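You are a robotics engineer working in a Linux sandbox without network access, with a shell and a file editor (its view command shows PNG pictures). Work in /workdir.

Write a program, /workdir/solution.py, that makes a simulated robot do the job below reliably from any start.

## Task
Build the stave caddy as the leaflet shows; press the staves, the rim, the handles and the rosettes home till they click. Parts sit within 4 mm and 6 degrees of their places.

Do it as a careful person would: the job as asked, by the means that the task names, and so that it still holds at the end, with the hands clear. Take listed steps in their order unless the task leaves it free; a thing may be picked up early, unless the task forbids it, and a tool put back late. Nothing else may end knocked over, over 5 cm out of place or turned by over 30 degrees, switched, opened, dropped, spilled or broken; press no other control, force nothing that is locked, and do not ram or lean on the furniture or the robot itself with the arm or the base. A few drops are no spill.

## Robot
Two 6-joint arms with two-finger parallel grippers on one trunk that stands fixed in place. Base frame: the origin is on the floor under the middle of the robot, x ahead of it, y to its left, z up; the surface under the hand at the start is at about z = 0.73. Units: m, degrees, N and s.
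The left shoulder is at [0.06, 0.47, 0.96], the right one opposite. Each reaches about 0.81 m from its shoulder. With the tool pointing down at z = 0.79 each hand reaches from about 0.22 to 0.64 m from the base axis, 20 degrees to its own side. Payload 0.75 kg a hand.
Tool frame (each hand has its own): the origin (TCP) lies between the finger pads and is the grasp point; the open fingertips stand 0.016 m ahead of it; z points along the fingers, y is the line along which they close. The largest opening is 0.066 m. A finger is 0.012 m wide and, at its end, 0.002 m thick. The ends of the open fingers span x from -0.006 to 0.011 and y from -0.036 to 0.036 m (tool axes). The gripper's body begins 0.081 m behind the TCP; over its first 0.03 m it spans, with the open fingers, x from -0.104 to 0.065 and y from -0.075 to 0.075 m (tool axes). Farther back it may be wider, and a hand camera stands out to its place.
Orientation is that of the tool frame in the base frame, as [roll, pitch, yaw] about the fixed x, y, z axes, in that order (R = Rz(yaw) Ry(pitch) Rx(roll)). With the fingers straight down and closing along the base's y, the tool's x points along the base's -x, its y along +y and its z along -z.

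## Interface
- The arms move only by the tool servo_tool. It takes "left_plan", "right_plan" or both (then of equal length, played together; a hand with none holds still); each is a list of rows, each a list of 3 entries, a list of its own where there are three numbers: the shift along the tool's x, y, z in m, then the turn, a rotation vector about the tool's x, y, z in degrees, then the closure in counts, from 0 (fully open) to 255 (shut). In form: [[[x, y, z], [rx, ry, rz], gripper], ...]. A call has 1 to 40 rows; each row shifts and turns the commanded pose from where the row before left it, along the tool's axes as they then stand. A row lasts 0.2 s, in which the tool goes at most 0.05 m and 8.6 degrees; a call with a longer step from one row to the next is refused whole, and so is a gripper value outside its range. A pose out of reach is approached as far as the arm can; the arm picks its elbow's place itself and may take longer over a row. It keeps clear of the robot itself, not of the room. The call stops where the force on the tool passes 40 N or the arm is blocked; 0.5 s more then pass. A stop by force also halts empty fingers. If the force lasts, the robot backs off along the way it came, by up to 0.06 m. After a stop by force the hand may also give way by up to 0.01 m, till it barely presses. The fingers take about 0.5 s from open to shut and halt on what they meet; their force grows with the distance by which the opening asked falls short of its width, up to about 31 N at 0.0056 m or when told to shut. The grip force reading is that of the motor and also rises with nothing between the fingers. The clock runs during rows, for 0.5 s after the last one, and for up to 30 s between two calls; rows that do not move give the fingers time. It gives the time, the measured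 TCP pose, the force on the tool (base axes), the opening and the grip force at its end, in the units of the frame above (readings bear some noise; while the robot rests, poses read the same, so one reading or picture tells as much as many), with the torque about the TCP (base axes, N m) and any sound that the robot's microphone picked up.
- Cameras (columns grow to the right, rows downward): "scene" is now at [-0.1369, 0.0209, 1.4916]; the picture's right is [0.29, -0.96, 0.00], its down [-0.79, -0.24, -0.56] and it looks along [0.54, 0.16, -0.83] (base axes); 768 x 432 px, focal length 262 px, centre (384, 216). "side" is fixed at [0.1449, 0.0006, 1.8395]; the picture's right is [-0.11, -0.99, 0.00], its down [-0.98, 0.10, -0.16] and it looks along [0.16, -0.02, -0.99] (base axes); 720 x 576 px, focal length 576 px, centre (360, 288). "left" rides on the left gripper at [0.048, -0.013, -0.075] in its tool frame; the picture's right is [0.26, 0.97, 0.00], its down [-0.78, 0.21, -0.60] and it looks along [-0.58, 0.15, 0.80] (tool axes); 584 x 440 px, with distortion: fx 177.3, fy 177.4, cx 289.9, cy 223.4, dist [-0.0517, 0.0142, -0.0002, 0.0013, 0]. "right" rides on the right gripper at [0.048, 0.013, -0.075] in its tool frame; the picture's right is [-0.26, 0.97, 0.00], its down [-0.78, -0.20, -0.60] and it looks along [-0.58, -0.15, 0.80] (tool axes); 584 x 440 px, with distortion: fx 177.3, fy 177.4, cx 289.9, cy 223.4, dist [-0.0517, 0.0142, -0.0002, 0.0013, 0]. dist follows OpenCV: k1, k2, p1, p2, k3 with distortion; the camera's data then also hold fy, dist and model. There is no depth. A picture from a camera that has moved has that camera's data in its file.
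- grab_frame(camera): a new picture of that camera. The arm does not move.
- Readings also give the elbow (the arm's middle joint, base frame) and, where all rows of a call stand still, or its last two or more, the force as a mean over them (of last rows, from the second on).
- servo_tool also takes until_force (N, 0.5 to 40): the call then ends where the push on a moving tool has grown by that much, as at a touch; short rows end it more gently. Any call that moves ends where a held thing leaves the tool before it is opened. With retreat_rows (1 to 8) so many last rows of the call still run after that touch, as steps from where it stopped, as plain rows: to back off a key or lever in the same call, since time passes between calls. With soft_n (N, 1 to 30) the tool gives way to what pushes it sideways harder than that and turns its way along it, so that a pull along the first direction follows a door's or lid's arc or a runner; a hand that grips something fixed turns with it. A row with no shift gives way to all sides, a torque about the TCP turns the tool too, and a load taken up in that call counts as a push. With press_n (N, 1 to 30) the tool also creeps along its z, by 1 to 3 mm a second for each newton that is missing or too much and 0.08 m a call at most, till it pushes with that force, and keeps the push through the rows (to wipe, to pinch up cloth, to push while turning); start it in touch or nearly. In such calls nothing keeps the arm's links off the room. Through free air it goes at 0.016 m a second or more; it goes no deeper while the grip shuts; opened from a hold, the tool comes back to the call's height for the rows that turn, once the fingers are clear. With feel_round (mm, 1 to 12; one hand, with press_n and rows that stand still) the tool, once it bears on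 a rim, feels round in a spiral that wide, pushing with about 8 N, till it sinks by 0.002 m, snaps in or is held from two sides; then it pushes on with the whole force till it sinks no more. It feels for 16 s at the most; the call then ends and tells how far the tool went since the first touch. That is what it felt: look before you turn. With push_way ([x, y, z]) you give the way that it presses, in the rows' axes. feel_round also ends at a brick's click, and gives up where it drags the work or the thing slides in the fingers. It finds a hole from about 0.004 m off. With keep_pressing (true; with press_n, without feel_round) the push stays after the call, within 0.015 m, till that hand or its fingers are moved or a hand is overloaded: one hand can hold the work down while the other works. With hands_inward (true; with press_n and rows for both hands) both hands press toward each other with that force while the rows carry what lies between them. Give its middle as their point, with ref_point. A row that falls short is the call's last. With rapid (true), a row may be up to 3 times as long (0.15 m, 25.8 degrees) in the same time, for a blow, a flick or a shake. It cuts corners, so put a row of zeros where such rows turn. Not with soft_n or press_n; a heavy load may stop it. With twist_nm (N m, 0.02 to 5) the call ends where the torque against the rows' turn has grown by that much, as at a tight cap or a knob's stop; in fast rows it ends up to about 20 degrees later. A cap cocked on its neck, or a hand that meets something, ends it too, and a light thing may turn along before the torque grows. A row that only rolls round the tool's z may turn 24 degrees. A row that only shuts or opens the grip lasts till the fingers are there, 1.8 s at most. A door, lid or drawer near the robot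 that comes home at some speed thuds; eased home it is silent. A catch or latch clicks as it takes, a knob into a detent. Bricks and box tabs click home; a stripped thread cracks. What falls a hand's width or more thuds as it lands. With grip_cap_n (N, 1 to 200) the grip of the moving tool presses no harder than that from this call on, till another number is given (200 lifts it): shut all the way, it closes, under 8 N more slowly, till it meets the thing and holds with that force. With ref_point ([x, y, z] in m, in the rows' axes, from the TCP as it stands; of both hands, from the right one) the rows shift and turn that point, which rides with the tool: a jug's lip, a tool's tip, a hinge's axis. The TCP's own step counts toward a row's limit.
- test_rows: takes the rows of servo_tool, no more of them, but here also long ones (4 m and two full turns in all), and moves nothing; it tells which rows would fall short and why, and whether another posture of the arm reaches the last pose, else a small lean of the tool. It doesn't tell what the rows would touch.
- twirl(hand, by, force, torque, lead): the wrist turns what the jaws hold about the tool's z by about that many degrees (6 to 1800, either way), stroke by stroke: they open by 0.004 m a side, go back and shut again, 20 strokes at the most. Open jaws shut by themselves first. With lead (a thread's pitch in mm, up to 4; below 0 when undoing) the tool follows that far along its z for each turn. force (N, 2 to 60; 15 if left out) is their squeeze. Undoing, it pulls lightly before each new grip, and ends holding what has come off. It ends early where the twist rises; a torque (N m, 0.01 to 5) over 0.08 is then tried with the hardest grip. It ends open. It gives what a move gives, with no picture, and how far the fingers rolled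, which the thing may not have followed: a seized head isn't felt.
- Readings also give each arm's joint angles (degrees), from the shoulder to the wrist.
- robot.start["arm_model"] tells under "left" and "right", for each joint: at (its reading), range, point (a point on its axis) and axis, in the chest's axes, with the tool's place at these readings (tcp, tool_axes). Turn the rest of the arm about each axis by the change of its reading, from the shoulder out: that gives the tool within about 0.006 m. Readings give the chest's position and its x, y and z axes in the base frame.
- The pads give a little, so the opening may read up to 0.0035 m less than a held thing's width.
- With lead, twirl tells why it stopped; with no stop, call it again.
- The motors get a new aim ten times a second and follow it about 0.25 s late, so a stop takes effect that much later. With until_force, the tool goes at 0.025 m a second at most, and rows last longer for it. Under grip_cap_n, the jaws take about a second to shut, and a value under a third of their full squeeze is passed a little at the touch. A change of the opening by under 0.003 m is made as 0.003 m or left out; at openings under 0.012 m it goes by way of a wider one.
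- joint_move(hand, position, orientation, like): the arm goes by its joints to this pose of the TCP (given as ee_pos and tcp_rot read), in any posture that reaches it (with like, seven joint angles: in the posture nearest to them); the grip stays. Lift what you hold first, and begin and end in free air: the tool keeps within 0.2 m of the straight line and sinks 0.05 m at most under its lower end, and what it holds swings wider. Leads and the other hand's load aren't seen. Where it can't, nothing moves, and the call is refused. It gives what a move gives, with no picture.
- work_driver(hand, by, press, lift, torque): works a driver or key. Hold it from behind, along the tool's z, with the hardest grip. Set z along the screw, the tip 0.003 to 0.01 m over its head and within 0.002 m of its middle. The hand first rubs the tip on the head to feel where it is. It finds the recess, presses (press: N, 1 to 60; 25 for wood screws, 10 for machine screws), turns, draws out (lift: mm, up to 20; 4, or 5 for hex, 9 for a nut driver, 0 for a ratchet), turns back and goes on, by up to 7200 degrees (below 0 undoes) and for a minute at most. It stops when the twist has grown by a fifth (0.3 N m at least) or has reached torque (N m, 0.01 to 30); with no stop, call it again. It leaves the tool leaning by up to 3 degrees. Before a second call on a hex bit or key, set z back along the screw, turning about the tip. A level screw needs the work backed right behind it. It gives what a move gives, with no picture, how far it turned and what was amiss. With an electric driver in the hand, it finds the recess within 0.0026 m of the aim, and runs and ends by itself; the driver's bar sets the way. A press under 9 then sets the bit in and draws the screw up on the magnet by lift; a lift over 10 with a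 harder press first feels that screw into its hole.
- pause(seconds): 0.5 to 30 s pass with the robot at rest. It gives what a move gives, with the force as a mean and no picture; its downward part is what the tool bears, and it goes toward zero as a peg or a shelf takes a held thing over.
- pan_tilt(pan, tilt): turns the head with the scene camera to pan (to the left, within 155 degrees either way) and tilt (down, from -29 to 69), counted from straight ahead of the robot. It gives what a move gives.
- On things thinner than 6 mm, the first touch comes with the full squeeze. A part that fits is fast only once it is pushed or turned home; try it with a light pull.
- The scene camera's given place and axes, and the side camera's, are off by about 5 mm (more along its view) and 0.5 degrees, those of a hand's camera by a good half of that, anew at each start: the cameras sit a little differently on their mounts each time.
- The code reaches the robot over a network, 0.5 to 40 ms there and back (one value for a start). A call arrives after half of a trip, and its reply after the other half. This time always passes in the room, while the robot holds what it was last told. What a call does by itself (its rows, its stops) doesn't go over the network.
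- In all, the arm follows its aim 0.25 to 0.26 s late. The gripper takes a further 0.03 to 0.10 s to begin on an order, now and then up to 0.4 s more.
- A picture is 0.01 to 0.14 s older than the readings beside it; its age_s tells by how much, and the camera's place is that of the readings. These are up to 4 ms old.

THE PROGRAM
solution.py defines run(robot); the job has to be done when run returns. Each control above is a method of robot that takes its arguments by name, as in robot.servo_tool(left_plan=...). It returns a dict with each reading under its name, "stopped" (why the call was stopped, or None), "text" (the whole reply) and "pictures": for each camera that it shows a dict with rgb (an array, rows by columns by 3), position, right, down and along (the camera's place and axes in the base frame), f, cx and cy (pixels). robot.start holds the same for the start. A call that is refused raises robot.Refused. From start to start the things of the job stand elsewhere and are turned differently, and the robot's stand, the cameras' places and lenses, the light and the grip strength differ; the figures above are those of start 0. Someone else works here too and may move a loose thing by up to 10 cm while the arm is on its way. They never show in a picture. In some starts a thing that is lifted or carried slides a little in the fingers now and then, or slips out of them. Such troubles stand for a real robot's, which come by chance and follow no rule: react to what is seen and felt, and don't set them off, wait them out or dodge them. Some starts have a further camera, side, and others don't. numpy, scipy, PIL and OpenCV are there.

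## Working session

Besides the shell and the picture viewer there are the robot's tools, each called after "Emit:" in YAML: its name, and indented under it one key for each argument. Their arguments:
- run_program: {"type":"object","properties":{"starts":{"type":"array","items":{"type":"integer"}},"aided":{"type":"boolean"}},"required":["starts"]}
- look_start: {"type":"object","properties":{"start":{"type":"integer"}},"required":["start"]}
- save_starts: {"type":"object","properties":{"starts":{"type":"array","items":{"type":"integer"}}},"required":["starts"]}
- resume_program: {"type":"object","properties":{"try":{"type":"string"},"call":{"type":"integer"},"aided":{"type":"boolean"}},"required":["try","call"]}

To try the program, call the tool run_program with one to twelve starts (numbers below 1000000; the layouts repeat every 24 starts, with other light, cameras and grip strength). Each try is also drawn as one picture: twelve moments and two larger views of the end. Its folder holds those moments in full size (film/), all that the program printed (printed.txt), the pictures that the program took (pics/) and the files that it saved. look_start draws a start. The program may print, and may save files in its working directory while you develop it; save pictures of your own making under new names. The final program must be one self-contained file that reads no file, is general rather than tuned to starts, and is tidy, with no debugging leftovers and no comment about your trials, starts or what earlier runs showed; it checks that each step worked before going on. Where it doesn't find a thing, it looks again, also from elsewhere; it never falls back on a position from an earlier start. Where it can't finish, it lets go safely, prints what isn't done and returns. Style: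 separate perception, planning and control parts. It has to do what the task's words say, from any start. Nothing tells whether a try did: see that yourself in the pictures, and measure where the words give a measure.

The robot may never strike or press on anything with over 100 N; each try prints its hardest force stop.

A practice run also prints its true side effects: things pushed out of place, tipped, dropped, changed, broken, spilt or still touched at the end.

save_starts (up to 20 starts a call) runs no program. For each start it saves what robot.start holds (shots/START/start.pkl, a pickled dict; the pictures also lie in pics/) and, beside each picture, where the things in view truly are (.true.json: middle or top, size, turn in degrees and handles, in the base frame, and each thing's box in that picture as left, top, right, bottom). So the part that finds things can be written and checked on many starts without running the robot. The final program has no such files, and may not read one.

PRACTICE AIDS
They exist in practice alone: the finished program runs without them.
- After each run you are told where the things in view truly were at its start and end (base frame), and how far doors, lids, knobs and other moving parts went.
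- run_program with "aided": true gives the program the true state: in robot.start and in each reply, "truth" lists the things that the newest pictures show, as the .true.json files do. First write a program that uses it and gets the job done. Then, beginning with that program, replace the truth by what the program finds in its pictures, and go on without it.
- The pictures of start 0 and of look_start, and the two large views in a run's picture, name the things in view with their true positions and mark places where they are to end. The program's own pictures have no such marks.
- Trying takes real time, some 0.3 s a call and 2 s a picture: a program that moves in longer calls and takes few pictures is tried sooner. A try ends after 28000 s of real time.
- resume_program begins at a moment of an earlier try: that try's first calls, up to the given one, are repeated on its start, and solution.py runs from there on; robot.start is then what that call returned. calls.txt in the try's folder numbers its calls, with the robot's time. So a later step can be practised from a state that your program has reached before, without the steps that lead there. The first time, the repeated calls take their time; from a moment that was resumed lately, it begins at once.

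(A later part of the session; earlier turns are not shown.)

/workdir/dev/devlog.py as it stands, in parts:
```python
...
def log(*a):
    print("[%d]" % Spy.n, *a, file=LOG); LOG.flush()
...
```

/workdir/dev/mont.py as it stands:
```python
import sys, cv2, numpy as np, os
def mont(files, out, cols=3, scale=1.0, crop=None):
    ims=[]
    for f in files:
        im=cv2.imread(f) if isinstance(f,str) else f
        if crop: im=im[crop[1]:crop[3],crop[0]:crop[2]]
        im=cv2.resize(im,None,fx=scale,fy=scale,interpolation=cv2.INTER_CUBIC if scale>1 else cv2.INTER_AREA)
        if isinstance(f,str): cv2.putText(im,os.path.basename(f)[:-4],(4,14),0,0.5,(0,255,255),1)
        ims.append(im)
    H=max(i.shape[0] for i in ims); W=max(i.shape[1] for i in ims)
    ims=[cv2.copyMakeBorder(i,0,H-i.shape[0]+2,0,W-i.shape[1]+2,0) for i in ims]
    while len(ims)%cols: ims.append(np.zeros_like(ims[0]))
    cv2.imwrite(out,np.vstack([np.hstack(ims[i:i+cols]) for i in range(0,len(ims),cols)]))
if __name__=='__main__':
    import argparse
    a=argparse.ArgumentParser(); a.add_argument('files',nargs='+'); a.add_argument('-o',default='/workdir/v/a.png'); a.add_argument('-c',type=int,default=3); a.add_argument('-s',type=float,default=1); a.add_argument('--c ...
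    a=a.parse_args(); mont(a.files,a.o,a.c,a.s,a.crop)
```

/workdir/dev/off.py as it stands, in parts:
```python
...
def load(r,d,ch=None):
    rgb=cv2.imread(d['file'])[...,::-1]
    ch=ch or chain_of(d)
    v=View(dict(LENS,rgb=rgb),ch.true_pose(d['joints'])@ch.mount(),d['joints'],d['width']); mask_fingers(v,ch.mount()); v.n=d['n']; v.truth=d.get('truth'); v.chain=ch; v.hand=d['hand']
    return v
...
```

```bash
cd /workdir/dev && cat src/40_edges.py src/46_rim.py src/47_handle.py src/48_caddy.py
```

```text
# ======================================================================================
# Perception: outlines
# ======================================================================================

def edge_strength(view, points, tangents):
    """How clearly an edge runs through each point along its tangent (-1 to 1), and whether it shows."""
    if "edges" not in view.cache:
        fine = cv2.resize(np.log(view.rgb + 25), None, fx=2, fy=2, interpolation=cv2.INTER_CUBIC)
        fine = cv2.GaussianBlur(fine, (0, 0), 0.9)
        gx, gy = cv2.Sobel(fine, cv2.CV_32F, 1, 0) / 4, cv2.Sobel(fine, cv2.CV_32F, 0, 1) / 4
        view.cache["edges"] = np.dstack([(gx * gx).mean(2), (gx * gy).mean(2), (gy * gy).mean(2)])
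    pixels = view.project(points)
    tx, ty = np.moveaxis(unit(view.project(points + tangents * MM) - pixels), -1, 0)
    xx, xy, yy = np.moveaxis(view.read(2 * pixels + 0.5, view.cache["edges"]), -1, 0)
    along = np.sqrt(np.maximum(xx * tx * tx + 2 * xy * tx * ty + yy * ty * ty, 0))
    across = np.sqrt(np.maximum(xx + yy - along * along, 0))
    shown = view.read(pixels, view.free) > 0.99
    return shown * (across - along) / (across + 0.06), shown


def cord_edges(view, centres, tangents, radius, flat=None):
    """Edge strengths on both sides of a round cord, or of one drawn out by the vector flat."""
    side = unit(np.cross(tangents, centres - view.eye))
    offset = radius * side
    if flat is not None:
        offset = offset + np.sign((side * flat).sum(-1, keepdims=True)) * flat
    return edge_strength(view, np.stack([centres + offset, centres - offset]), tangents)


def rod_score(views, feet, tops, count=8):
    """How clearly the views show both sides of staves that run from these feet to these tops."""
    shares = np.linspace(0, 1, count)[:, None]
    centres = feet[..., None, :] + shares * (tops - feet)[..., None, :]
    total, weight = 0.0, 0.0
    for view in views:
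        strength, shown = cord_edges(view, centres, unit(tops - feet)[..., None, :], STAVE_RADIUS)
        sides = strength.sum(-1)
        total = total + 0.5 * sides.mean(0) + 0.5 * sides.min(0)
        weight = weight + shown.sum(-1).mean(0)
    return total / np.maximum(weight, 0.7 * count)


def standing_score(views, places, low, high):
    """rod_score for upright staves, between two heights."""
    flat = np.asarray(places)[..., :3] * [1, 1, 0]
    return rod_score(views, flat + low * UP, flat + high * UP)


def climb(score, start, steps, rounds=5):
    """Searches ever finer grids about the best parameters so far; returns them and their score."""
    best, steps = np.array(start, float), np.array(steps, float)
    reach = range(-2, 3) if len(best) <= 3 else range(-1, 2)
    grid = np.array(list(itertools.product(reach, repeat=len(best))))
    for _ in range(rounds):
        trials = best + grid * steps
        scores = score(trials)
        best, steps = trials[scores.argmax()], steps * (0.5 if len(best) <= 3 else 0.7)
    return best, scores.max()


def laid_out(trials, points, shift=True):
    """A model's points (or, without shift, its directions) for each trial of x, y and yaw."""
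    turned = (points[:, 0] + 1j * points[:, 1]) * np.exp(1j * np.radians(trials[:, 2:3]))
    if shift:
        turned = turned + trials[:, :1] + 1j * trials[:, 1:2]
    return np.stack([turned.real, turned.imag, np.broadcast_to(points[:, 2], turned.shape)], -1)


def trial_of(place):
    return np.array([place[0, 3], place[1, 3], yaw_of(place)])


class Chart:
    """A grid on a level plane, for looking at the table from straight above."""

    def __init__(self, middle, half, z, cell):
        self.cell = cell
        steps = np.arange(-round(half / cell), round(half / cell) + 1) * cell
        self.points = np.stack(np.broadcast_arrays(middle[0] + steps[None, :], middle[1] + steps[:, None], z), -1)

    def of(self, view, layer=None):
        return view.read(view.project(self.points), layer)

    def stencil(self, paint, half, yaw):
        """A small chart of a model, turned by yaw; paint gives its value at a model's x and y."""
        steps = np.arange(-round(half / self.cell), round(half / self.cell) + 1) * self.cell
        local = (steps[None, :] + 1j * steps[:, None]) * np.exp(-1j * np.radians(yaw))
        return paint(local.real, local.imag).astype(np.float32)

    def matches(self, layer, paint, half, yaws, count, apart):
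        """The best places (x, y, yaw, score) of a stencil on a layer, no two closer than apart."""
        layer = layer.astype(np.float32)
        maps = np.array([cv2.filter2D(layer, -1, self.stencil(paint, half, yaw), borderType=cv2.BORDER_CONSTANT)
                         for yaw in yaws])
        best, which, found = maps.max(0), maps.argmax(0), []
        for _ in range(count):
            cell = np.unravel_index(best.argmax(), best.shape)
            found.append((*self.points[cell][:2], yaws[which[cell]], best[cell]))
            best[np.linalg.norm(self.points - self.points[cell], axis=2) < apart] = -np.inf
        return found


def box_distance(x, y, half_x, half_y, radius=0.0):
    """Distance beyond the outline of a rectangle with rounded corners; negative inside."""
    dx, dy = np.abs(x) - half_x + radius, np.abs(y) - half_y + radius
    return np.hypot(np.maximum(dx, 0), np.maximum(dy, 0)) + np.minimum(np.maximum(dx, dy), 0) - radius


def trace(view, points, tangents, image, reach):
    """The edges next to an outline: their pixels, normals and weights; NaN weighs what is hidden."""
    pixels = view.project(points)
    normals = unit(view.project(points + tangents * MM) - pixels)[:, ::-1] * [1, -1]
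    steps = np.arange(-reach - 1.25, reach + 1.26, 0.25)
    profiles = view.read(pixels[:, None] + normals[:, None] * steps[:, None], image).reshape(len(points), len(steps), -1)
    slopes, steps = np.sqrt(np.mean((profiles[:, 8:] - profiles[:, :-8]) ** 2, axis=2)), steps[4:-4]
    peaks = (slopes[:, 1:-1] >= slopes[:, :-2]) & (slopes[:, 1:-1] >= slopes[:, 2:])
    ranks = peaks * slopes[:, 1:-1] * np.exp(-(steps[1:-1] / reach) ** 2)
    best, rows = ranks.argmax(1) + 1, np.arange(len(points))
    before, top, after = (slopes[rows, best + k] for k in (-1, 0, 1))
    offsets = steps[best] + 0.125 * np.clip((after - before) / np.maximum(2 * top - before - after, 1e-6), -1, 1)
    weights = (ranks.max(1) > 0) * np.clip((top - 5) / 15, 0, 1)
    shown = view.read(pixels, view.free) > 0.99
    return pixels + normals * offsets[:, None], normals, np.where(shown, weights, np.nan)


def fit_outline(views, outline, spread, start=None, layer=None, reaches=(3.0, 2.0, 1.5)):
    """Fits a model to the edges in some views.

    outline(parameters, eye) gives the model's points and tangents; each parameter is expected
    within its spread of zero. Returns the parameters, and for each view and point how well an
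    edge bears it out (0 to 1; NaN where it is hidden).
    """
    spread = np.array(spread, float)
    x = np.zeros(len(spread)) if start is None else start / spread
    images = [view.rgb if layer is None else layer(view) for view in views]

    def misses(x):
        return np.array([((view.project(outline(x * spread, view.eye)[0]) - edge) * normal).sum(1)
                         for view, (edge, normal, _) in zip(views, traces)])

    for reach in reaches:
        traces = [trace(view, *outline(x * spread, view.eye), image, reach) for view, image in zip(views, images)]
        weights = np.array([t[2] for t in traces])
        x = gauss_newton(lambda x: np.r_[(soften(misses(x), 0.15 * reach) * np.nan_to_num(weights)).ravel(),
                                         soften(x, 1.0)], x, 3)
    return x * spread, weights * (np.abs(misses(x)) < 0.8)


def support(marks):
    """The share of an outline's visible points that edges bear out; little if few are visible."""
    return np.nansum(marks) / max(np.isfinite(marks).sum(), 0.3 * np.size(marks))


def circles(centres, radius, count=10):
    """Points and tangents of level circles."""
    angles = 2 * np.pi * np.arange(count) / count
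    out = np.column_stack([np.cos(angles), np.sin(angles), np.zeros(count)])
    points = np.reshape(centres, (-1, 1, 3)) + radius * out
    return points.reshape(-1, 3), np.tile(np.cross(UP, out), (len(points), 1))


def box_sides(half_x, half_y, inset, count):
    """Points along a rectangle's four sides, short of its corners, and their outward normals."""
    points, normals = [], []
    for angle, (out, along) in zip((0, 90, 180, 270), itertools.cycle([(half_x, half_y), (half_y, half_x)])):
        points += [out * heading(angle) + s * heading(angle + 90) for s in np.linspace(inset - along, along - inset, count)]
        normals += [heading(angle)] * count
    return np.array(points), np.array(normals)


ANY_LEVEL = (10, 10, 10, 10)


def moved(place, change):
    """A level pose shifted along the base's x and y (mm), turned and, with a fourth number, raised."""
    shift = np.array([change[0], change[1], sum(change[3:])]) * MM
    return flat_pose(*place[:3, 3] + shift, yaw_of(place) + change[2])


def fit_load(view, tool, load, outline, reaches=(3, 2, 1.5)):
    """The pose in the tool frame of a part that may have slid or swung in the fingers, and its support.

    outline(pose, eye) gives the part's points and tangents.
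    """
    def moved_outline(change, eye):
        return outline(nudged(tool, change) @ load, eye)

    trials = np.array([(x, 0, z, 0, swing, 0) for x in range(-8, 9, 2) for z in range(-4, 11, 2) for swing in range(-16, 17, 2)])
    points, tangents = np.swapaxes([moved_outline(trial, view.eye) for trial in trials], 0, 1)
    starts = [np.zeros(6), trials[edge_strength(view, points, tangents)[0].mean(1).argmax()]]
    fits = [fit_outline([view], moved_outline, (3, 1, 3, 3, 5, 2), start, reaches=reaches) for start in starts]
    change, marks = max(fits, key=lambda fit: support(fit[1]))
    note("load", change, [support(f[1]) for f in fits])
    return nudged(np.eye(4), change) @ load, support(marks)


def rim_edges():
    """Points and tangents of the holes and the window in the rim's top face."""
    window, normals = box_sides(*RIM_WINDOW, 3 * MM, 14)
    parts = [circles(STAVE_HOLES, 5.1 * MM, 12), circles(RIM_HOLES[10:], 2.8 * MM, 10), (window, np.cross(UP, normals))]
    return [np.vstack(column) for column in zip(*parts)]


RIM_EDGES = rim_edges()


def rim_outline(place, eye=None):
    return apply(place, RIM_EDGES[0]), RIM_EDGES[1] @ place[:3, :3].T


def fit_rim(view, place, spread):
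    """The pose of the rim's top face, from a guess, and its support; spread is that of its shifts (mm) and turns."""
    trials = np.array(list(itertools.product(range(-6, 7, 2), range(-6, 7, 2), [0], [0], [0], range(-4, 5, 2))), float)
    scores = edge_strength(view, *np.swapaxes([rim_outline(nudged(place, trial)) for trial in trials], 0, 1))[0].mean(1)
    change, marks = fit_outline([view], lambda c, eye: rim_outline(nudged(place, c)), spread, trials[scores.argmax()])
    return nudged(place, change), support(marks)


def rim_guesses(view, middle, half, z):
    """Poses of light frames about a darker window, as large as the rim's."""
    chart = Chart(middle, half, z, 2 * MM)
    shown = view.shows(chart.points)
    if not shown.any():
        return []
    layer = np.log(chart.of(view)[..., 0] + 25)
    layer = shown * (layer - np.median(layer[shown]))

    def paint(x, y):
        beyond = box_distance(x, y, *RIM_WINDOW)
        bars, window = (beyond > MM) & (beyond < 18 * MM), (beyond < -MM) & (beyond > -14 * MM)
        return bars / bars.sum() - window / window.sum()

    return [flat_pose(x, y, z, yaw) for x, y, yaw, _ in chart.matches(layer, paint, 0.08, np.arange(0, 180, 4), 3, 0.04)]


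def handle_outline(place, eye):
    """Points and tangents of a handle's outer outline, as seen from the eye."""
    corners = apply(place, HANDLE_CORNERS)
    bars = np.roll(corners, -1, 0) - corners
    rays = unit(corners - eye)
    facing = np.sign((eye - place[:3, 3]) @ place[:3, 1])
    sides = facing * unit(np.cross(bars, rays))
    straight = (corners + HANDLE_RADIUS * sides)[:, None] + np.linspace(0.05, 0.95, 12)[:, None] * bars[:, None]
    before = np.roll(sides, 1, 0)
    onward = facing * np.cross(rays, before)
    bends = np.arccos(np.clip((before * sides).sum(1), -1, 1))[:, None, None] * np.linspace(0.2, 0.8, 4)[:, None]
    outward = np.cos(bends) * before[:, None] + np.sin(bends) * onward[:, None]
    points = np.concatenate([straight, corners[:, None] + HANDLE_RADIUS * outward], 1)
    tangents = np.concatenate([np.broadcast_to(unit(bars)[:, None], straight.shape), np.cross(rays[:, None], outward)], 1)
    return points.reshape(-1, 3), tangents.reshape(-1, 3)


def sight_held_handle(views, tool, load):
    """The pose in the tool frame of the handle in the fingers; the last view was taken at this tool pose."""
    views = [view.riding_with(views[-1]) for view in views]
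    change, marks = fit_outline(views, lambda c, eye: handle_outline(tool @ nudged(load, c), eye), (3, 0.5, 1.5, 0.5, 0.7, 0.5),
                                reaches=(5, 3, 2, 1.5))
    note("held handle", change, support(marks))
    return nudged(load, change * [1, 0, 1, 0, 1, 0])


def handle_shows(view, place):
    """The share of a handle's top that the view shows grey and wrapped."""
    top = apply(place, np.linspace(*HANDLE_CORNERS[1:3], 24))
    pixels = view.project(top[view.shows(top)])
    if len(pixels) < 8:
        return 0.0
    red, _, blue = view.read(pixels).T
    return np.mean((view.read(pixels, roughness(view)) > 0.4) & (blue > 0.68 * red))


def redness(view):
    if "red" not in view.cache:
        view.cache["red"] = np.log(view.rgb + 10) @ np.float32([100, -170, 70])
    return view.cache["red"]


def heart_outline(place):
    points, tangents = circles(HEART_TOP * UP, HEART_RADIUS, 24)
    return apply(place, points), tangents @ place[:3, :3].T


def fit_rosette(views, place, spread):
    """The pose of an upright rosette, from a guess, and the support for its heart; spread is that of its shifts (mm)."""
    shift, marks = fit_outline(views, lambda shift, eye: heart_outline(shifted(place, shift * MM)), spread,
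                               layer=redness, reaches=(4, 3, 2))
    return shifted(place, shift * MM), support(marks)


def find_rosettes(view, middle, half, z):
    """Poses at which the view seems to show rosettes whose pins end at height z."""
    chart = Chart(middle, half, z + ROSETTE_FACE, 1.5 * MM)
    layer = view.shows(chart.points) * np.clip(chart.of(view, redness(view)), 0, 70)

    def paint(x, y):
        r = np.hypot(x, y) / ROSETTE_RADIUS
        petals, heart, around = (r > 0.5) & (r < 0.85), r < 0.25, (r > 1.2) & (r < 1.6)
        return petals / petals.sum() - 0.4 * heart / heart.sum() - 0.6 * around / around.sum()

    guesses = [pose((x, y, z)) for x, y, _, score in chart.matches(layer, paint, 0.025, [0], 4, 0.025) if score > 25]
    return [place for place, backing in (fit_rosette([view], guess, (3, 3, 0.1)) for guess in guesses) if backing > 0.45]


def sight_held_rosette(view, tool, load):
    """The pose in the tool frame of the rosette that the fingers squash, and the fit's support."""
    def outline(change, eye):
        slid = nudged(tool, (change[0], change[1], 0, 0, 0, 0))
        return heart_outline(slid @ np.diag([1, 0.88 + change[2] / 100, 1, 1]) @ load)

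    view = view.riding_with(view)
    trials = np.array([(x, 0, 0) for x in range(-8, 9)], float)
    scores = [edge_strength(view, *outline(trial, view.eye))[0].mean() for trial in trials]
    fits = [fit_outline([view], outline, (4, 1, 10), start, redness, (4, 3, 2)) for start in (np.zeros(3), trials[np.argmax(scores)])]
    change, marks = max(fits, key=lambda fit: support(fit[1]))
    note("held rosette", change, [support(f[1]) for f in fits])
    return shifted(load, np.array([change[0], 0, 0]) * MM), support(marks)


def fit_board(views, place, holes, radius, depth, standing, bare):
    """The pose of a drilled board's top, from a guess, by its free holes and by the staves in the others,
    of which the share bare is hidden from below.

    Returns the pose, the fit's support, and the support for each hole or its stave.
    """
    def outline(change, eye):
        mouths = apply(moved(place, change), holes)
        staves = stave_outline(eye, mouths - depth * UP, mouths + (STAVE_LENGTH - depth) * UP, bare)
        rings = circles(mouths, radius, 22)
        return [np.where(standing[:, None, None], stave, ring.reshape(stave.shape)).reshape(-1, 3)
                for stave, ring in zip(staves, rings)]

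    change, marks = fit_outline(views, outline, (10, 10, 10))
    each = marks.reshape(len(views), len(holes), -1).swapaxes(0, 1)
    return moved(place, change), support(marks), np.array([support(m) for m in each])


def fit_caddy(view, place, standing, layers):
    """fit_board for the base, with these staves standing and so many bands about them."""
    bare = max(0.3, (HOLE_DEPTH + layers * BAND_HEIGHT + 2 * MM) / STAVE_LENGTH)
    if not standing.all():
        view = view.behind([apply(place, PAD_BODY)])
    return fit_board([view], place, STAVE_HOLES, HOLE_RADIUS, HOLE_DEPTH, standing, bare)


def fit_rack(view, place, racked):
    """fit_board for the stave rack, whose pose is that of its underside."""
    top, backing, each = fit_board([view], shifted(place, RACK_HEIGHT * UP), RACK_PLACES, RACK_HOLE_RADIUS, RACK_HEIGHT, racked, 0.3)
    return shifted(top, -RACK_HEIGHT * UP), backing, each
```

```bash
cd /workdir/dev && cat src/50_control.py && cat devlog.py e20.py e21.py off.py b2.py
```

```text
# ======================================================================================
# Control
# ======================================================================================

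STIFFNESS = np.array([43.0, 265.0, 227.0, 10.4, 37.0, 10.4])
# How far each joint's aim lies beyond the joint while it turns down (first row) or up;
# for the shoulder, per metre of reach.
TRAILS = np.array([[-0.27, -4.0, -0.8, -0.15, -0.3, -0.25], [0.27, -1.1, 0.0, 0.15, -0.05, 0.25]])
OPEN = 66 * MM


def closure_for(width):
    return int(round(np.clip(255 * (1 - width / OPEN), 0, 255)))


class Arm:
    """Drives one arm to true poses, allowing for the sag and the friction of its soft joints."""

    def __init__(self, robot, name):
        self.robot, self.name, self.chain = robot, name, Chain(name)
        self.closure, self.clicks = 0, 0
        self.load, self.load_bodies, self.taken_at = np.eye(4), [cuboid(0, 0, 0, 0)], None
        self.take(robot.start)
        self.assume(self.joints)
        self.trails, self.run_up = TRAILS.copy(), np.zeros(6)

    def take(self, reply):
        rotation = Rotation.from_euler("xyz", reply[self.name + "_tcp_rot"], degrees=True).as_matrix()
        self.joints = self.chain.solve(pose(reply[self.name + "_ee_pos"], rotation))
        self.width = reply[self.name + "_width"]
        self.force = np.array(reply[self.name + "_wrist_force"], float)
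        self.reply = reply
        self.clicks += sum(str(reply.get("heard")).count(sound) for sound in ("snap", "click"))

    def assume(self, aim):
        """Takes it that the robot's command stands at these joint aims."""
        self.aim, self.command = np.array(aim), self.chain.forward(aim)
        self.goal, self.trail = self.joints.copy(), aim - self.joints
        self.strain, self.side_push = np.zeros(6), np.zeros(3)

    @property
    def tool(self):
        return self.chain.true_pose(self.joints)

    @property
    def target(self):
        return self.chain.true_pose(self.goal)

    @property
    def holds(self):
        """Whether something keeps the fingers apart."""
        return self.width > OPEN * (1 - self.closure / 255) + 2.5 * MM

    def at(self, point):
        """Where a point of the tool is."""
        return apply(self.tool, point)

    def overhang(self):
        """How far below the TCP a held part may reach."""
        corners = apply(self.load, np.vstack(self.load_bodies)) if self.holds else np.zeros((1, 3))
        return np.linalg.norm(corners[:, ::2], axis=1).max()

    def loading(self, q):
        """Scale of each joint's trail: the shoulder's grows with the reach."""
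        wrist = self.chain.links(q)[1][4]
        return np.array([1, np.linalg.norm((wrist - self.chain.shoulder)[:2]), 1, 1, 1, 1])

    def jump(self, tool):
        """Goes to a pose by the joints, after which the robot's aim is known exactly."""
        q = self.chain.joints_for(tool)
        aim = self.chain.forward(q)
        angles = Rotation.from_matrix(aim[:3, :3]).as_euler("xyz", degrees=True)
        self.take(self.robot.joint_move(hand=self.name, position=aim[:3, 3].tolist(), orientation=angles.tolist(),
                                        like=np.insert(q, 2, 0.0).tolist()))
        self.assume(q)

    def rows_to(self, aim, eased):
        """Rows that take the robot's command to these joint aims; eased rows slow down towards the end."""
        start, end = self.command, self.chain.forward(aim)
        distance, angle = gap(start, end)
        count = int(max(distance / 0.047, angle / 8.2)) + 1
        shares = list(np.arange(1, count + 1) / count)
        while eased and (1 - ([0] + shares)[-2]) * (distance + angle * 2 * MM) > 1.5 * MM:
            shares.insert(-1, (1 + ([0] + shares)[-2]) / 2)
        rows = []
        for share in shares:
            step = inverse(self.command) @ blend(start, end, share)
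            shift, turn = np.round(step[:3, 3], 4), np.round(to_rotvec(step[:3, :3]), 2)
            rows.append([shift.tolist(), turn.tolist(), self.closure])
            self.command = self.command @ pose(shift, from_rotvec(turn))
        self.aim = np.array(aim)
        return rows

    def send(self, aims, rest=1, **options):
        """Plays these joint aims as rows and waits for some rows more."""
        rows = [row for k, aim in enumerate(aims) for row in self.rows_to(aim, k == len(aims) - 1)]
        rows += [[[0, 0, 0], [0, 0, 0], self.closure]] * rest
        for first in range(0, len(rows), 40):
            self.take(self.robot.servo_tool(**{self.name + "_plan": rows[first:first + 40]}, **options))
            if self.reply["stopped"]:
                self.assume(self.joints + self.trail)
                raise Trouble("the %s arm was stopped: %s" % (self.name, self.reply["stopped"]))
            if "out of reach" in self.reply["text"]:
                self.assume(self.joints + self.trail)
                raise Trouble("the %s arm fell short" % self.name)

    def aims_along(self, waypoints, stride):
        """Joint aims for straight lines through the waypoints, each ahead of its joint by the trail."""
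        aims, start = [], self.target
        self.run_up = np.zeros(6)
        for end in waypoints:
            distance, angle = gap(start, end)
            count = int(max(distance / stride, angle / 7.5)) + 1
            for k in range(count):
                q = self.chain.joints_for(blend(start, end, (k + 1) / count))
                step = q - self.goal
                self.run_up = np.where(step * self.run_up > 0, self.run_up + step, step)
                wanted = np.where(step > 0, self.trails[1], self.trails[0]) * self.loading(q)
                self.trail = self.trail + (wanted - self.trail) * np.clip(np.abs(self.run_up) / 0.05 - 0.5, 0, 1)
                self.goal = q
                aims.append(q + self.trail)
            start = end
        return aims

    def move(self, *waypoints, stride=0.04, rest=1, free=True):
        """Moves through the waypoints; in free air, learns the trails from where it has got to."""
        self.send(self.aims_along(waypoints, stride), rest)
        if free:
            self.goal, self.trail = self.joints.copy(), self.aim - self.joints
            surprise = np.clip(self.trail / self.loading(self.goal) - self.trails, -1, 1)
            self.trails += 0.35 * surprise * [self.run_up < -0.07, self.run_up > 0.07]

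    def travel(self, tool, height, width=None):
        """Rises to a height, crosses over without winding up the wrist, and comes down to a pose."""
        start, end = (shifted(m, max(height - m[2, 3], 0) * UP) for m in (self.target, tool))
        first, last = self.chain.solve(start), self.chain.solve(end)
        count = int(np.abs(last - first).max() / 20) + 1
        over = [pose(blend(start, end, share)[:3, 3], self.chain.forward(first + share * (last - first))[:3, :3])
                for share in np.arange(1, count) / count]
        if width is not None:
            if gap(start, self.target)[0] > MM:
                self.move(start, rest=0, free=False)
            self.closure = closure_for(width)
        self.move(start, *over, end, tool)

    def settle(self, tool, point=(0, 0, 0), within=0.7 * MM, tries=5):
        """Moves until a point of the tool is where this pose puts it."""
        for _ in range(tries):
            distance = np.linalg.norm(self.at(point) - apply(tool, point))
            if distance < within and gap(self.tool, tool)[1] < 0.7:
                break
            self.move(tool, stride=0.01)

    def grip(self, width, newtons=200):
        self.closure = closure_for(width)
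        self.send([], rest=4 if newtons > 30 else 10, grip_cap_n=newtons)

    def bear(self, tool, point, newtons, stride=0.008):
        """Takes a point of the tool to a place, at whatever height it bears, and pushes it down there.

        The aims are strained beyond the joints so that the push is straight; what the point then
        misses sideways is made up for in the next push.
        """
        place = apply(tool, point)
        aims = np.array(self.aims_along([shifted(tool, UP * (self.at(point) - place))], stride))
        aims = np.vstack([aims, aims[-1]])
        levers = self.chain.levers(self.goal + self.chain.offsets, place)
        strain = np.degrees(levers @ (self.side_push - newtons * UP) / STIFFNESS)
        if not self.strain.any():
            aims = np.vstack([aims, aims[-1], aims[-1]])
        strains, self.strain = np.linspace(self.strain, strain, len(aims) + 1)[1:], strain
        self.send(aims + strains)
        miss = (place - self.at(point)) * [1, 1, 0]
        wanted = self.side_push + 0.6 * np.linalg.solve(levers.T / STIFFNESS @ levers, miss) * [1, 1, 0]
        axes = spin(2, bearing(place - self.chain.shoulder))
        self.side_push = axes @ np.clip(wanted @ axes, -6, 6)

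    def relax(self):
        """Stops pushing and stays where it is."""
        aim = self.joints + self.trails.mean(0) * self.loading(self.joints)
        self.send(np.linspace(self.aim, aim, 3)[1:])
        self.assume(aim)

    def press(self, tool, point, most, lowest):
        """Pushes down at a pose, harder and harder, until a click; returns whether one came.

        It ends without one at the most force, or when the point has sunk below the lowest height.
        """
        clicks, pushed = self.clicks, []
        for newtons in np.arange(7, most + 13, 3.5):
            self.bear(tool, point, newtons)
            pushed.append((newtons, *((self.at(point) - apply(tool, point)) / MM).round(1), round(self.force[2], 1)))
            if self.clicks > clicks or self.force[2] > most or self.at(point)[2] < lowest:
                break
        note("press", len(pushed), np.array(pushed[0]), np.array(pushed[-1]), self.clicks - clicks)
        self.relax()
        return self.clicks > clicks

    def rise(self, height, stride=0.012):
        self.move(shifted(self.target, height * UP), stride=stride, free=False)

    def past_load(self, view):
        """The view without what the held part hides."""
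        return view.behind([apply(self.tool @ self.load, body) for body in self.load_bodies if self.holds])

    def look(self):
        picture = self.robot.grab_frame(camera=self.name)["pictures"][self.name]
        view = View(picture, self.tool @ self.chain.mount(), self.joints.copy(), self.width)
        mask_fingers(view, self.chain.mount())
        return view

# ---------------- development harness (not part of the final program) ----------------
import pickle, time, os, traceback
np.set_printoptions(suppress=True, linewidth=200, precision=2)
LOG = open("log.txt", "w")
REC = dict(calls=[], views=[], notes=[])
def log(*a):
    print("[%d]" % Spy.n, *a, file=LOG); LOG.flush()
class Spy:
    n = 0
    truth = {}
    def __init__(self, robot):
        self.r = robot; self.start = robot.start; self.Refused = robot.Refused
        Spy.truth = robot.start.get("truth"); Spy.last_truth = Spy.truth
    def __getattr__(self, name):
        def call(**kw):
            r = getattr(self.r, name)(**kw); Spy.n += 1
            if r.get("truth") and name == "grab_frame": Spy.last_truth = r["truth"]
            REC["calls"].append((Spy.n, name, {k: v for k, v in kw.items() if not k.endswith("_plan")}, {k: v for k, v in r.items() if k not in ("pictures",)}))
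            extra = [l for l in r.get("text", "").split("\n") if l and not l.startswith(("left_", "right_", "time_s", "chest", "head pan", "right joints", "left joints", "stops so far"))]
            if name != "grab_frame" and extra: log("   >>", " | ".join(extra)[:300])
            return r
        return call
_look, _send = Arm.look, Arm.send
def look(self, *a, **k):
    v = _look(self, *a, **k); v.n = Spy.n; v.truth = Spy.last_truth
    REC["views"].append(dict(n=Spy.n, hand=self.name, joints=v.joints, width=v.width, camera=v.camera, offsets=self.chain.offsets.copy(), mount=self.chain.mount_error.copy(), truth=Spy.last_truth))
    return v
def send(self, aims, *a, **k):
    try: _send(self, aims, *a, **k)
    finally: REC["notes"].append(("send", Spy.n, self.name, np.array(aims), self.aim.copy(), self.joints.copy(), self.goal.copy(), self.trail.copy(), self.trails.copy(), None, self.force.copy(), self.width))
Arm.look, Arm.send = look, send
def save_rec(): pickle.dump(REC, open("rec.pkl", "wb"))
def things(name, truth=None): return [t for t in (truth or Spy.last_truth or []) if name in t["name"]]

def checkpoint(job, tag):
    log("checkpoint", tag)
    if tag != "ready": job = copy.copy(job); job.table_views = []; job.records = []; job.outlines = {}
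    class P(pickle.Pickler):
        def persistent_id(self, o): return "robot" if isinstance(o, Spy) else None
        def reducer_override(self, o):
            if isinstance(o, View): return (View.__new__, (View,), {k: ({} if k == "cache" else v.astype(np.uint8) if k in ("rgb", "free") else v) for k, v in o.__dict__.items()})
            return NotImplemented
    import sys, types
    m = sys.modules.setdefault(__name__, types.ModuleType(__name__)); m.__dict__.update({k: v for k, v in globals().items() if isinstance(v, type)})
    with open("ck_%d.pkl" % Spy.n, "wb") as f: P(f).dump(job)
def restore(robot, path):
    class U(pickle.Unpickler):
        def persistent_load(self, i): return robot
        def find_class(self, m, n): return globals()[n] if n in globals() and isinstance(globals()[n], type) and not m.startswith(("numpy", "scipy")) else super().find_class(m, n)
    Spy.n = int(path.split("_")[-1][:-4])
    job = U(open(path, "rb")).load()
    for _, v in getattr(job, "table_views", []): v.rgb, v.free = v.rgb.astype(np.float32), v.free.astype(np.float32)
    fresh = Job(robot)
    for o, f in ((job, fresh), (job.left, fresh.left), (job.right, fresh.right)):
        for k, v in f.__dict__.items(): o.__dict__.setdefault(k, v)
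    return job

def state(a, tag=""):
    T = a.tool; r = a.reply
    log(tag, "p", T[:3, 3] * 1000, "err", (T - a.target)[:3, 3] * 1000, "F", a.force, "w", round(a.width * 1000, 1), "side", a.side_push[:2])
def observe(arm, c, d=0.2, z=0.83):
    out = bearing(c - arm.chain.shoulder)
    for lean in range(70, 0, -3):
        T = pose(np.array([c[0], c[1], z]) - d * heading(out), hand_down(out, lean))
        if arm.chain.margin(T) > 0: break
    log("observer lean", lean)
    arm.move(shifted(T, [0, 0, 0.05]), T)
def guarded(f):
    def run(robot):
        robot = Spy(robot)
        try: f(robot)
        except SystemError: log('END')
        except Exception:
            log(traceback.format_exc()); print(traceback.format_exc()[-120:])
        finally: save_rec()
    return run
def note(*w): log(*[round(float(x), 3) if isinstance(x, (float, np.floating)) else np.array(x) if isinstance(x, list) else x for x in w])
_sits = Job.band_sits
def band_sits(self, arm):
    r = _sits(self, arm)
    for turn, lean in ((0, 35), (40, 25)):
        self.look_at(arm, self.places["base"][:3, 3] + 0.04 * UP, 0.2, turn, lean)
    on = [t for t in things("band") if np.linalg.norm(t["centre"][:2] - self.places["base"][:2, 3]) < 0.04]
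    good = len(on) == self.layers + 1 and all(t["tilt"] < 4 for t in on) and max(t["centre"][2] for t in on) < self.layer_height(1)
    log("TRUTH", r, good, [(t["centre"], t["yaw"], t["tilt"]) for t in on])
    if not good and len(on) > self.layers: checkpoint(self, "hung"); raise RuntimeError("hung")
    return good
Job.band_sits = band_sits
_back = Job.back_off
def back_off(self, arm):
    _back(self, arm); checkpoint(self, "trouble")
Job.back_off = back_off
_lay = Job.lay_pad
def lay_pad(self): checkpoint(self, "centred"); _lay(self); checkpoint(self, "pad")
Job.lay_pad = lay_pad
_rim = Job.fit_on_rim
def fit_on_rim(self): _rim(self); checkpoint(self, "rim")
Job.fit_on_rim = fit_on_rim
TRIES = 4
run = guarded(run)
ERR = [(4, 0, 0), (-4, 0, 0), (4, 2, 2), (-4, -2, -2)]
def show(job, arm, tag, band):
    arm.look()
    on = [t for t in things("band") if np.linalg.norm(t["centre"][:2] - band[:2, 3]) < 0.05]
    b = things("base")
    if on and b:
        t = max(on, key=lambda t: t["centre"][2]); b = b[0]
        B = turned_like(flat_pose(*b["centre"][:2], STAVE_TOP, b["yaw"]), band)
        log(tag, apply(inverse(B), t["centre"]) / MM, "yaw", wrap(t["yaw"] - b["yaw"], 180), "tilt", t["tilt"], "base", b["centre"][:2], "w", arm.width, "tcp", apply(inverse(band), arm.at(TCP)) / MM)
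def put_band(self, arm):
    view = self.hover(arm, self.band_places(-0.022))
    load, squashed, backing = sight_held_band(view, arm.tool, arm.load)
    self.confirm_caddy(arm, view.behind([apply(arm.tool @ squashed, bar) for bar in BAND_BODY]))
    true = min(self.band_places(0), key=lambda place: gap(place, arm.tool @ load)[1])
    e = ERR[self.layers]; band = true @ flat_pose(e[0] * MM, e[1] * MM, 0, e[2]); log("ERR", e)

    def wall_at(along, out, up, roll):
        return band @ pose(np.array([along * np.sign(inverse(load)[0, 3]), out, up]) * MM, spin(0, -roll)) @ pose((0, -BAND_HALF[1], 0)) @ inverse(load)

    arm.move(wall_at(-6, 39, 8, 9))
    arm.settle(wall_at(-6, 39, 6, 9), within=0.8 * MM)
    arm.move(wall_at(-6, 39, -1, 9), stride=0.004, free=False)
    show(self, arm, "set", true)
    arm.grip(arm.width + 3.2 * MM)
    arm.move(wall_at(-6, 39, -1, -3), stride=0.003, free=False)
    show(self, arm, "droop", true)
    arm.move(wall_at(8, 39, -2, -3), stride=0.003, free=False)
    show(self, arm, "plus", true)
    arm.move(wall_at(1, 39, -2, -3), stride=0.003, free=False)
    show(self, arm, "back", true)
    arm.move(wall_at(1, 49, -2, 3), stride=0.003, free=False)
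    show(self, arm, "drawn", true)
    arm.move(wall_at(1, 49, -9, 9), stride=0.003, free=False)
    show(self, arm, "low", true)
    arm.grip(0.015)
    arm.rise(0.05)
Job.put_band = put_band
def band_sits(self, arm):
    arm.closure = 0; self.seek_caddy(arm)
    for turn, lean in ((0, 35), (40, 25)):
        self.look_at(arm, self.places["base"][:3, 3] + 0.04 * UP, 0.2, turn, lean)
    on = [t for t in things("band") if np.linalg.norm(t["centre"][:2] - self.places["base"][:2, 3]) < 0.04]
    good = len(on) == self.layers + 1 and all(t["tilt"] < 4 for t in on) and max(t["centre"][2] for t in on) < self.layer_height(1)
    log("TRUTH", good, [(t["centre"], t["yaw"], t["tilt"]) for t in on[-1:]])
    if not good and len(on) > self.layers: checkpoint(self, "hung"); raise SystemError
    return good
Job.band_sits = band_sits
@guarded
def run(robot):
    job = restore(robot, CK)
    job.slip_on_bands()
from lib import *
import pickle,json,glob,os,time
np.set_printoptions(suppress=True,linewidth=220,precision=2)
def rundir(r): return r if os.path.isdir(r) else sorted(glob.glob(f'/workdir/runs/{r}*'))[0]
import functools
@functools.lru_cache(64)
def rec(r):
    R=pickle.load(open(rundir(r)+'/rec.pkl','rb'))
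    for h in ('left','right'):
        fs=sorted((f for f in glob.glob(f'{rundir(r)}/pics/*_{h}.png') if not os.path.basename(f).startswith('000')),key=lambda f:int(os.path.basename(f).split('_')[0]))
        vs=[d for d in R['views'] if d['hand']==h]
        for d,f in zip(vs[::-1],fs[::-1]): d['file']=f
    return R
LENS=dict(f=177.3,fy=177.4,cx=289.9,cy=223.4,dist=[-0.0517,0.0142,-0.0002,0.0013,0])
import geo
_p=geo.start(0)['pictures']['right']; LENS={k:_p[k] for k in LENS}
def chain_of(d):
    ch=Chain(d['hand']); ch.offsets=d['offsets']; ch.mount_error=d['mount']; return ch
def load(r,d,ch=None):
    rgb=cv2.imread(d['file'])[...,::-1]
    ch=ch or chain_of(d)
    v=View(dict(LENS,rgb=rgb),ch.true_pose(d['joints'])@ch.mount(),d['joints'],d['width']); mask_fingers(v,ch.mount()); v.n=d['n']; v.truth=d.get('truth'); v.chain=ch; v.hand=d['hand']
    return v
def getview(r,n,ch=None): return load(r,[d for d in rec(r)['views'] if d['n']==n][0],ch)
def bgr(v): return np.ascontiguousarray(np.clip(v.rgb if hasattr(v,'rgb') else v,0,255).astype(np.uint8)[...,::-1])
def draw(v,pts=(),scale=2,colour=(0,255,0),im=None,r=1):
    if im is None: im=cv2.resize(bgr(v),None,fx=scale,fy=scale,interpolation=cv2.INTER_CUBIC)
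    for u in v.project(np.asarray(pts).reshape(-1,3)) if len(pts) else []:
        if np.abs(u).max()<2000: cv2.circle(im,tuple(int(round(c*16)) for c in (u+0.5)*scale-0.5),r*16,colour,-1,cv2.LINE_AA,4)
    return im
def ortho(v,frame,hx,hy,res=0.25e-3):
    xs=np.arange(-hx,hx,res)+res/2; ys=np.arange(-hy,hy,res)+res/2
    P=np.stack(np.broadcast_arrays(xs[None,:],-ys[:,None],0.),-1)
    u=v.project(apply(frame,P)).astype(np.float32)
    return cv2.remap(bgr(v),u,None,cv2.INTER_CUBIC)
from mont import mont
def things(name,truth): return [t for t in truth or [] if name in t['name']]
import lib as _lib
class _U(pickle.Unpickler):
    def persistent_load(self,i): return None
    def find_class(self,m,n): return getattr(_lib,n) if hasattr(_lib,n) and isinstance(getattr(_lib,n),type) and not m.startswith(('numpy','scipy')) else super().find_class(m,n)
def ck(r,n): return _U(open(rundir(r)+'/ck_%d.pkl'%n,'rb')).load()
from off import *
from b1 import start_bands
import sys
out=[]
for f in sorted(glob.glob('/workdir/runs/040_*')+glob.glob('/workdir/runs/035_*')+glob.glob('/workdir/runs/022_*')):
    R=rec(f); sb=start_bands(f); cnt=0
    for d in R['views']:
        if d['hand']!='left' or 'file' not in d or d['width']<0.03 or not d['truth'] or not d['offsets'].any(): continue
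        T=[]
        for t in things('band',d['truth']):
            k=int(np.argmin([np.linalg.norm(np.subtract(t['centre'],b['centre'])) for b in sb]))
            if np.linalg.norm(np.subtract(t['centre'],sb[k]['centre']))<0.01: T.append((k,flat_pose(*t['centre'][:2],TRAY,t['yaw'])))
        if not T: continue
        v=load(f,d)
        T=[(k,p,v.shows(apply(p,BAND_LINE[0])).mean()) for k,p in T]
        if max(s for _,_,s in T)<0.75 or (f[-7:]=='start12' and d['n']>540): continue
        mid=max(T,key=lambda t:t[2])[1][:2,3]
        for g in band_guesses(v,mid,0.28,TRAY):
            p,b,rel=fit_band([v],g)
            k,q,s=min(T,key=lambda t:np.linalg.norm((t[1]-p)[:2,3])); e=(p-q)[:2,3]/MM
            good=np.linalg.norm(e)<18 and abs(wrap(yaw_of(p)-yaw_of(q),180))<6
            top=apply(p,BAND_LINE[0]+(BAND_HEIGHT-2*MM)*UP); top=top[v.shows(top)]
            out.append(dict(f=f[-11:],n=d['n'],k=k if good else -1,e=e,dy=wrap(yaw_of(p)-yaw_of(q),180),b=b,rel=rel,px=v.read(v.project(top)) if len(top) else np.zeros((1,3)),s=s,p=p,dist=np.linalg.norm(p[:3,3]-v.eye),ge=(g-p)[:2,3]/MM))
        for k,q,s in T:
            if s>0.75 and not any(o['f']==f[-11:] and o['n']==d['n'] and o['k']==k for o in out): print('missed',f[-11:],d['n'],k,round(s,2),round(np.linalg.norm(q[:3,3]-v.eye),2))
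pickle.dump(out,open('b2.pkl','wb'))
for k in range(-1,4):
    X=np.array([(o['b'],o['rel']) for o in out if o['k']==k and (k<0 or o['s']>0.75)]); print(k,len(X),np.percentile(X,[0,5,50,95,100],axis=0).T.ravel())
for f in sorted({o['f'] for o in out}):
    row=[]
    for k in range(4):
        X=np.array([(*o['e'],o['dy']) for o in out if o['f']==f and o['k']==k and o['s']>0.75 and o['dist']<0.35]); P=[np.median(o['px'],0) for o in out if o['f']==f and o['k']==k and o['s']>0.75]
        row.append('%2d %s %s'%(len(X),X.std(0).round(1),np.median(P,0).astype(int)) if len(X) else '-')
    print(f,*row)
```

```bash
cd /workdir/dev && cat > b3.py <<'E'
from off import *
out=pickle.load(open('b2.pkl','rb'))
for f in sorted({o['f'] for o in out}):
    row=[]
    for k in range(4):
        P=np.array([np.median(o['px'],0) for o in out if o['f']==f and o['k']==k and o['s']>0.75])
        if not len(P): row.append('-'*38); continue
        L=np.log(P+10); y=L[:,0]-L[:,2]; m=L[:,0]+L[:,2]-2*L[:,1]
        row.append('y%5.2f..%5.2f m%5.2f..%5.2f g%3d..%3d |'%(y.min(),y.max(),m.min(),m.max(),P[:,1].min(),P[:,1].max()))
    print(f,*row)
F=[o for o in out if o['k']<0 and o['b']>0.35 and o['rel']>0.48]
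for o in F: print(o['f'],o['n'],round(o['b'],2),round(o['rel'],2),np.median(o['px'],0).astype(int),o['e'].round(0),round(o['dy']),len(o['px']),o['p'][:2,3])
E
python b3.py | cut -c1-200 | head -90
```

```text
/022_start9 y 0.04.. 0.12 m 0.10.. 0.15 g 65.. 73 | y 0.03.. 0.05 m-0.02..-0.02 g228..253 | y 0.30.. 0.32 m 0.29.. 0.37 g144..157 | y 0.58.. 0.79 m-0.02..-0.00 g 70..144 |
/035_start5 y 0.03.. 0.07 m 0.08.. 0.09 g 53.. 66 | y 0.04.. 0.06 m-0.03..-0.01 g246..253 | y 0.21.. 0.32 m 0.22.. 0.33 g171..202 | y 0.63.. 0.70 m-0.08..-0.06 g115..169 |
/035_start6 y-0.04..-0.04 m 0.10.. 0.10 g 50.. 50 | -------------------------------------- -------------------------------------- --------------------------------------
/035_start8 y-0.02..-0.02 m 0.07.. 0.07 g 58.. 58 | -------------------------------------- -------------------------------------- --------------------------------------
035_start10 y 0.19.. 0.19 m 0.03.. 0.03 g 58.. 58 | -------------------------------------- -------------------------------------- --------------------------------------
035_start11 y 0.07.. 0.11 m 0.07.. 0.11 g 62.. 76 | y 0.17.. 0.23 m-0.09..-0.05 g227..244 | y 0.28.. 0.43 m 0.23.. 0.37 g116..194 | y 0.53.. 0.68 m-0.06.. 0.03 g101..140 |
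040_start12 y 0.08.. 0.10 m 0.07.. 0.10 g 76.. 79 | y 0.02.. 0.04 m-0.02..-0.01 g229..254 | y 0.14.. 0.26 m 0.14.. 0.24 g183..218 | y 0.58.. 0.65 m-0.08..-0.02 g130..167 |
040_start13 y-0.01.. 0.09 m 0.09.. 0.10 g 47.. 54 | y 0.11.. 0.17 m-0.04..-0.03 g198..234 | y 0.34.. 0.39 m 0.37.. 0.45 g100..130 | y 0.61.. 0.70 m-0.05..-0.04 g 59..120 |
040_start15 y-0.10..-0.05 m 0.08.. 0.10 g 58.. 63 | y 0.01.. 0.01 m-0.01..-0.01 g253..253 | y 0.36.. 0.39 m 0.40.. 0.40 g 55.. 73 | --------------------------------------
040_start16 y 0.11.. 0.18 m 0.04.. 0.10 g 64.. 72 | -------------------------------------- y 0.40.. 0.40 m 0.41.. 0.41 g147..147 | y 0.70.. 0.70 m 0.00.. 0.00 g 84.. 84 |
040_start18 y 0.04.. 0.04 m 0.13.. 0.13 g 59.. 59 | -------------------------------------- -------------------------------------- --------------------------------------
040_start19 y-0.09..-0.01 m 0.10.. 0.16 g 61.. 87 | y 0.00.. 0.01 m-0.00.. 0.00 g254..254 | y 0.05.. 0.31 m 0.24.. 0.50 g121..218 | y 0.48.. 0.57 m-0.05.. 0.02 g114..181 |
040_start20 y 0.02.. 0.10 m 0.13.. 0.16 g 50.. 76 | y 0.01.. 0.04 m-0.02.. 0.03 g235..254 | y 0.16.. 0.39 m 0.22.. 0.45 g116..208 | y 0.45.. 0.61 m-0.08.. 0.07 g 91..198 |
040_start21 y 0.03.. 0.10 m 0.09.. 0.13 g 49.. 61 | y 0.01.. 0.07 m-0.03..-0.00 g236..255 | y 0.29.. 0.37 m 0.26.. 0.32 g151..183 | y 0.71.. 0.80 m-0.04.. 0.01 g 53.. 74 |
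/022_start9 454 0.44 0.49 [113  87  72] [-27. -13.] 87 114 [0.57 0.2 ]
035_start10 52 0.4 0.61 [84 67 58] [ 63. -21.] 0 61 [0.43 0.25]
035_start11 54 0.54 0.62 [56 49 46] [ 2. 97.] 1 60 [0.42 0.28]
035_start11 520 0.46 0.5 [121  81  79] [15. 97.] 0 85 [0.44 0.28]
035_start11 563 0.41 0.58 [81 67 59] [  37. -243.] 73 130 [ 0.31 -0.03]
035_start11 620 0.53 0.52 [183 141 110] [-57.   1.] -4 66 [0.44 0.38]
/035_start5 516 0.45 0.55 [71 59 55] [  -3. -215.] -55 130 [ 0.37 -0.02]
/035_start5 546 0.95 0.75 [255 254 247] [  5. 157.] 53 130 [0.38 0.35]
040_start12 427 0.59 0.62 [220 174 127] [ -5. -97.] -2 57 [0.34 0.02]
040_start13 450 0.48 0.53 [174 157 139] [ -12. -116.] -5 80 [0.4  0.11]
040_start16 66 0.4 0.52 [212 169 134] [ -7. -58.] -4 127 [0.54 0.34]
040_start19 438 0.53 0.52 [216 195 189] [113. -14.] 90 102 [0.54 0.4 ]
040_start20 480 0.46 0.6 [115  90  70] [ -43. -155.] -84 130 [ 0.33 -0.03]
040_start20 484 0.4 0.5 [227 202 196] [31. 95.] 2 91 [0.39 0.38]
040_start20 498 0.51 0.61 [121  93  75] [ -42. -155.] -84 130 [ 0.33 -0.03]
040_start20 500 0.55 0.57 [237 182 136] [-92.  -7.] 2 74 [0.28 0.12]
040_start20 510 0.39 0.52 [236 191 190] [ -8. 103.] 1 85 [0.55 0.37]
040_start20 516 0.51 0.53 [171 109 113] [-6. 10.] 6 74 [0.55 0.28]
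040_start20 558 0.35 0.62 [127  89  65] [ -45. -156.] -84 130 [ 0.32 -0.03]
040_start20 586 0.42 0.56 [146  99  71] [ -49. -147.] -84 130 [ 0.32 -0.02]
040_start21 441 0.41 0.48 [164 130 139] [101.  46.] 2 112 [0.5 0.4]
040_start21 443 0.43 0.54 [196 171 160] [ -1. 106.] -90 81 [0.4  0.46]
040_start21 447 0.41 0.54 [189 165 162] [ -0. 106.] -89 80 [0.4  0.46]
040_start21 451 0.36 0.51 [133  96  69] [ -10. -100.] -1 101 [0.38 0.09]
040_start21 453 0.45 0.55 [209 182 177] [ -1. 106.] -89 77 [0.4  0.46]
040_start21 455 0.45 0.52 [188 151 118] [-86.  37.] 65 108 [0.51 0.36]
```

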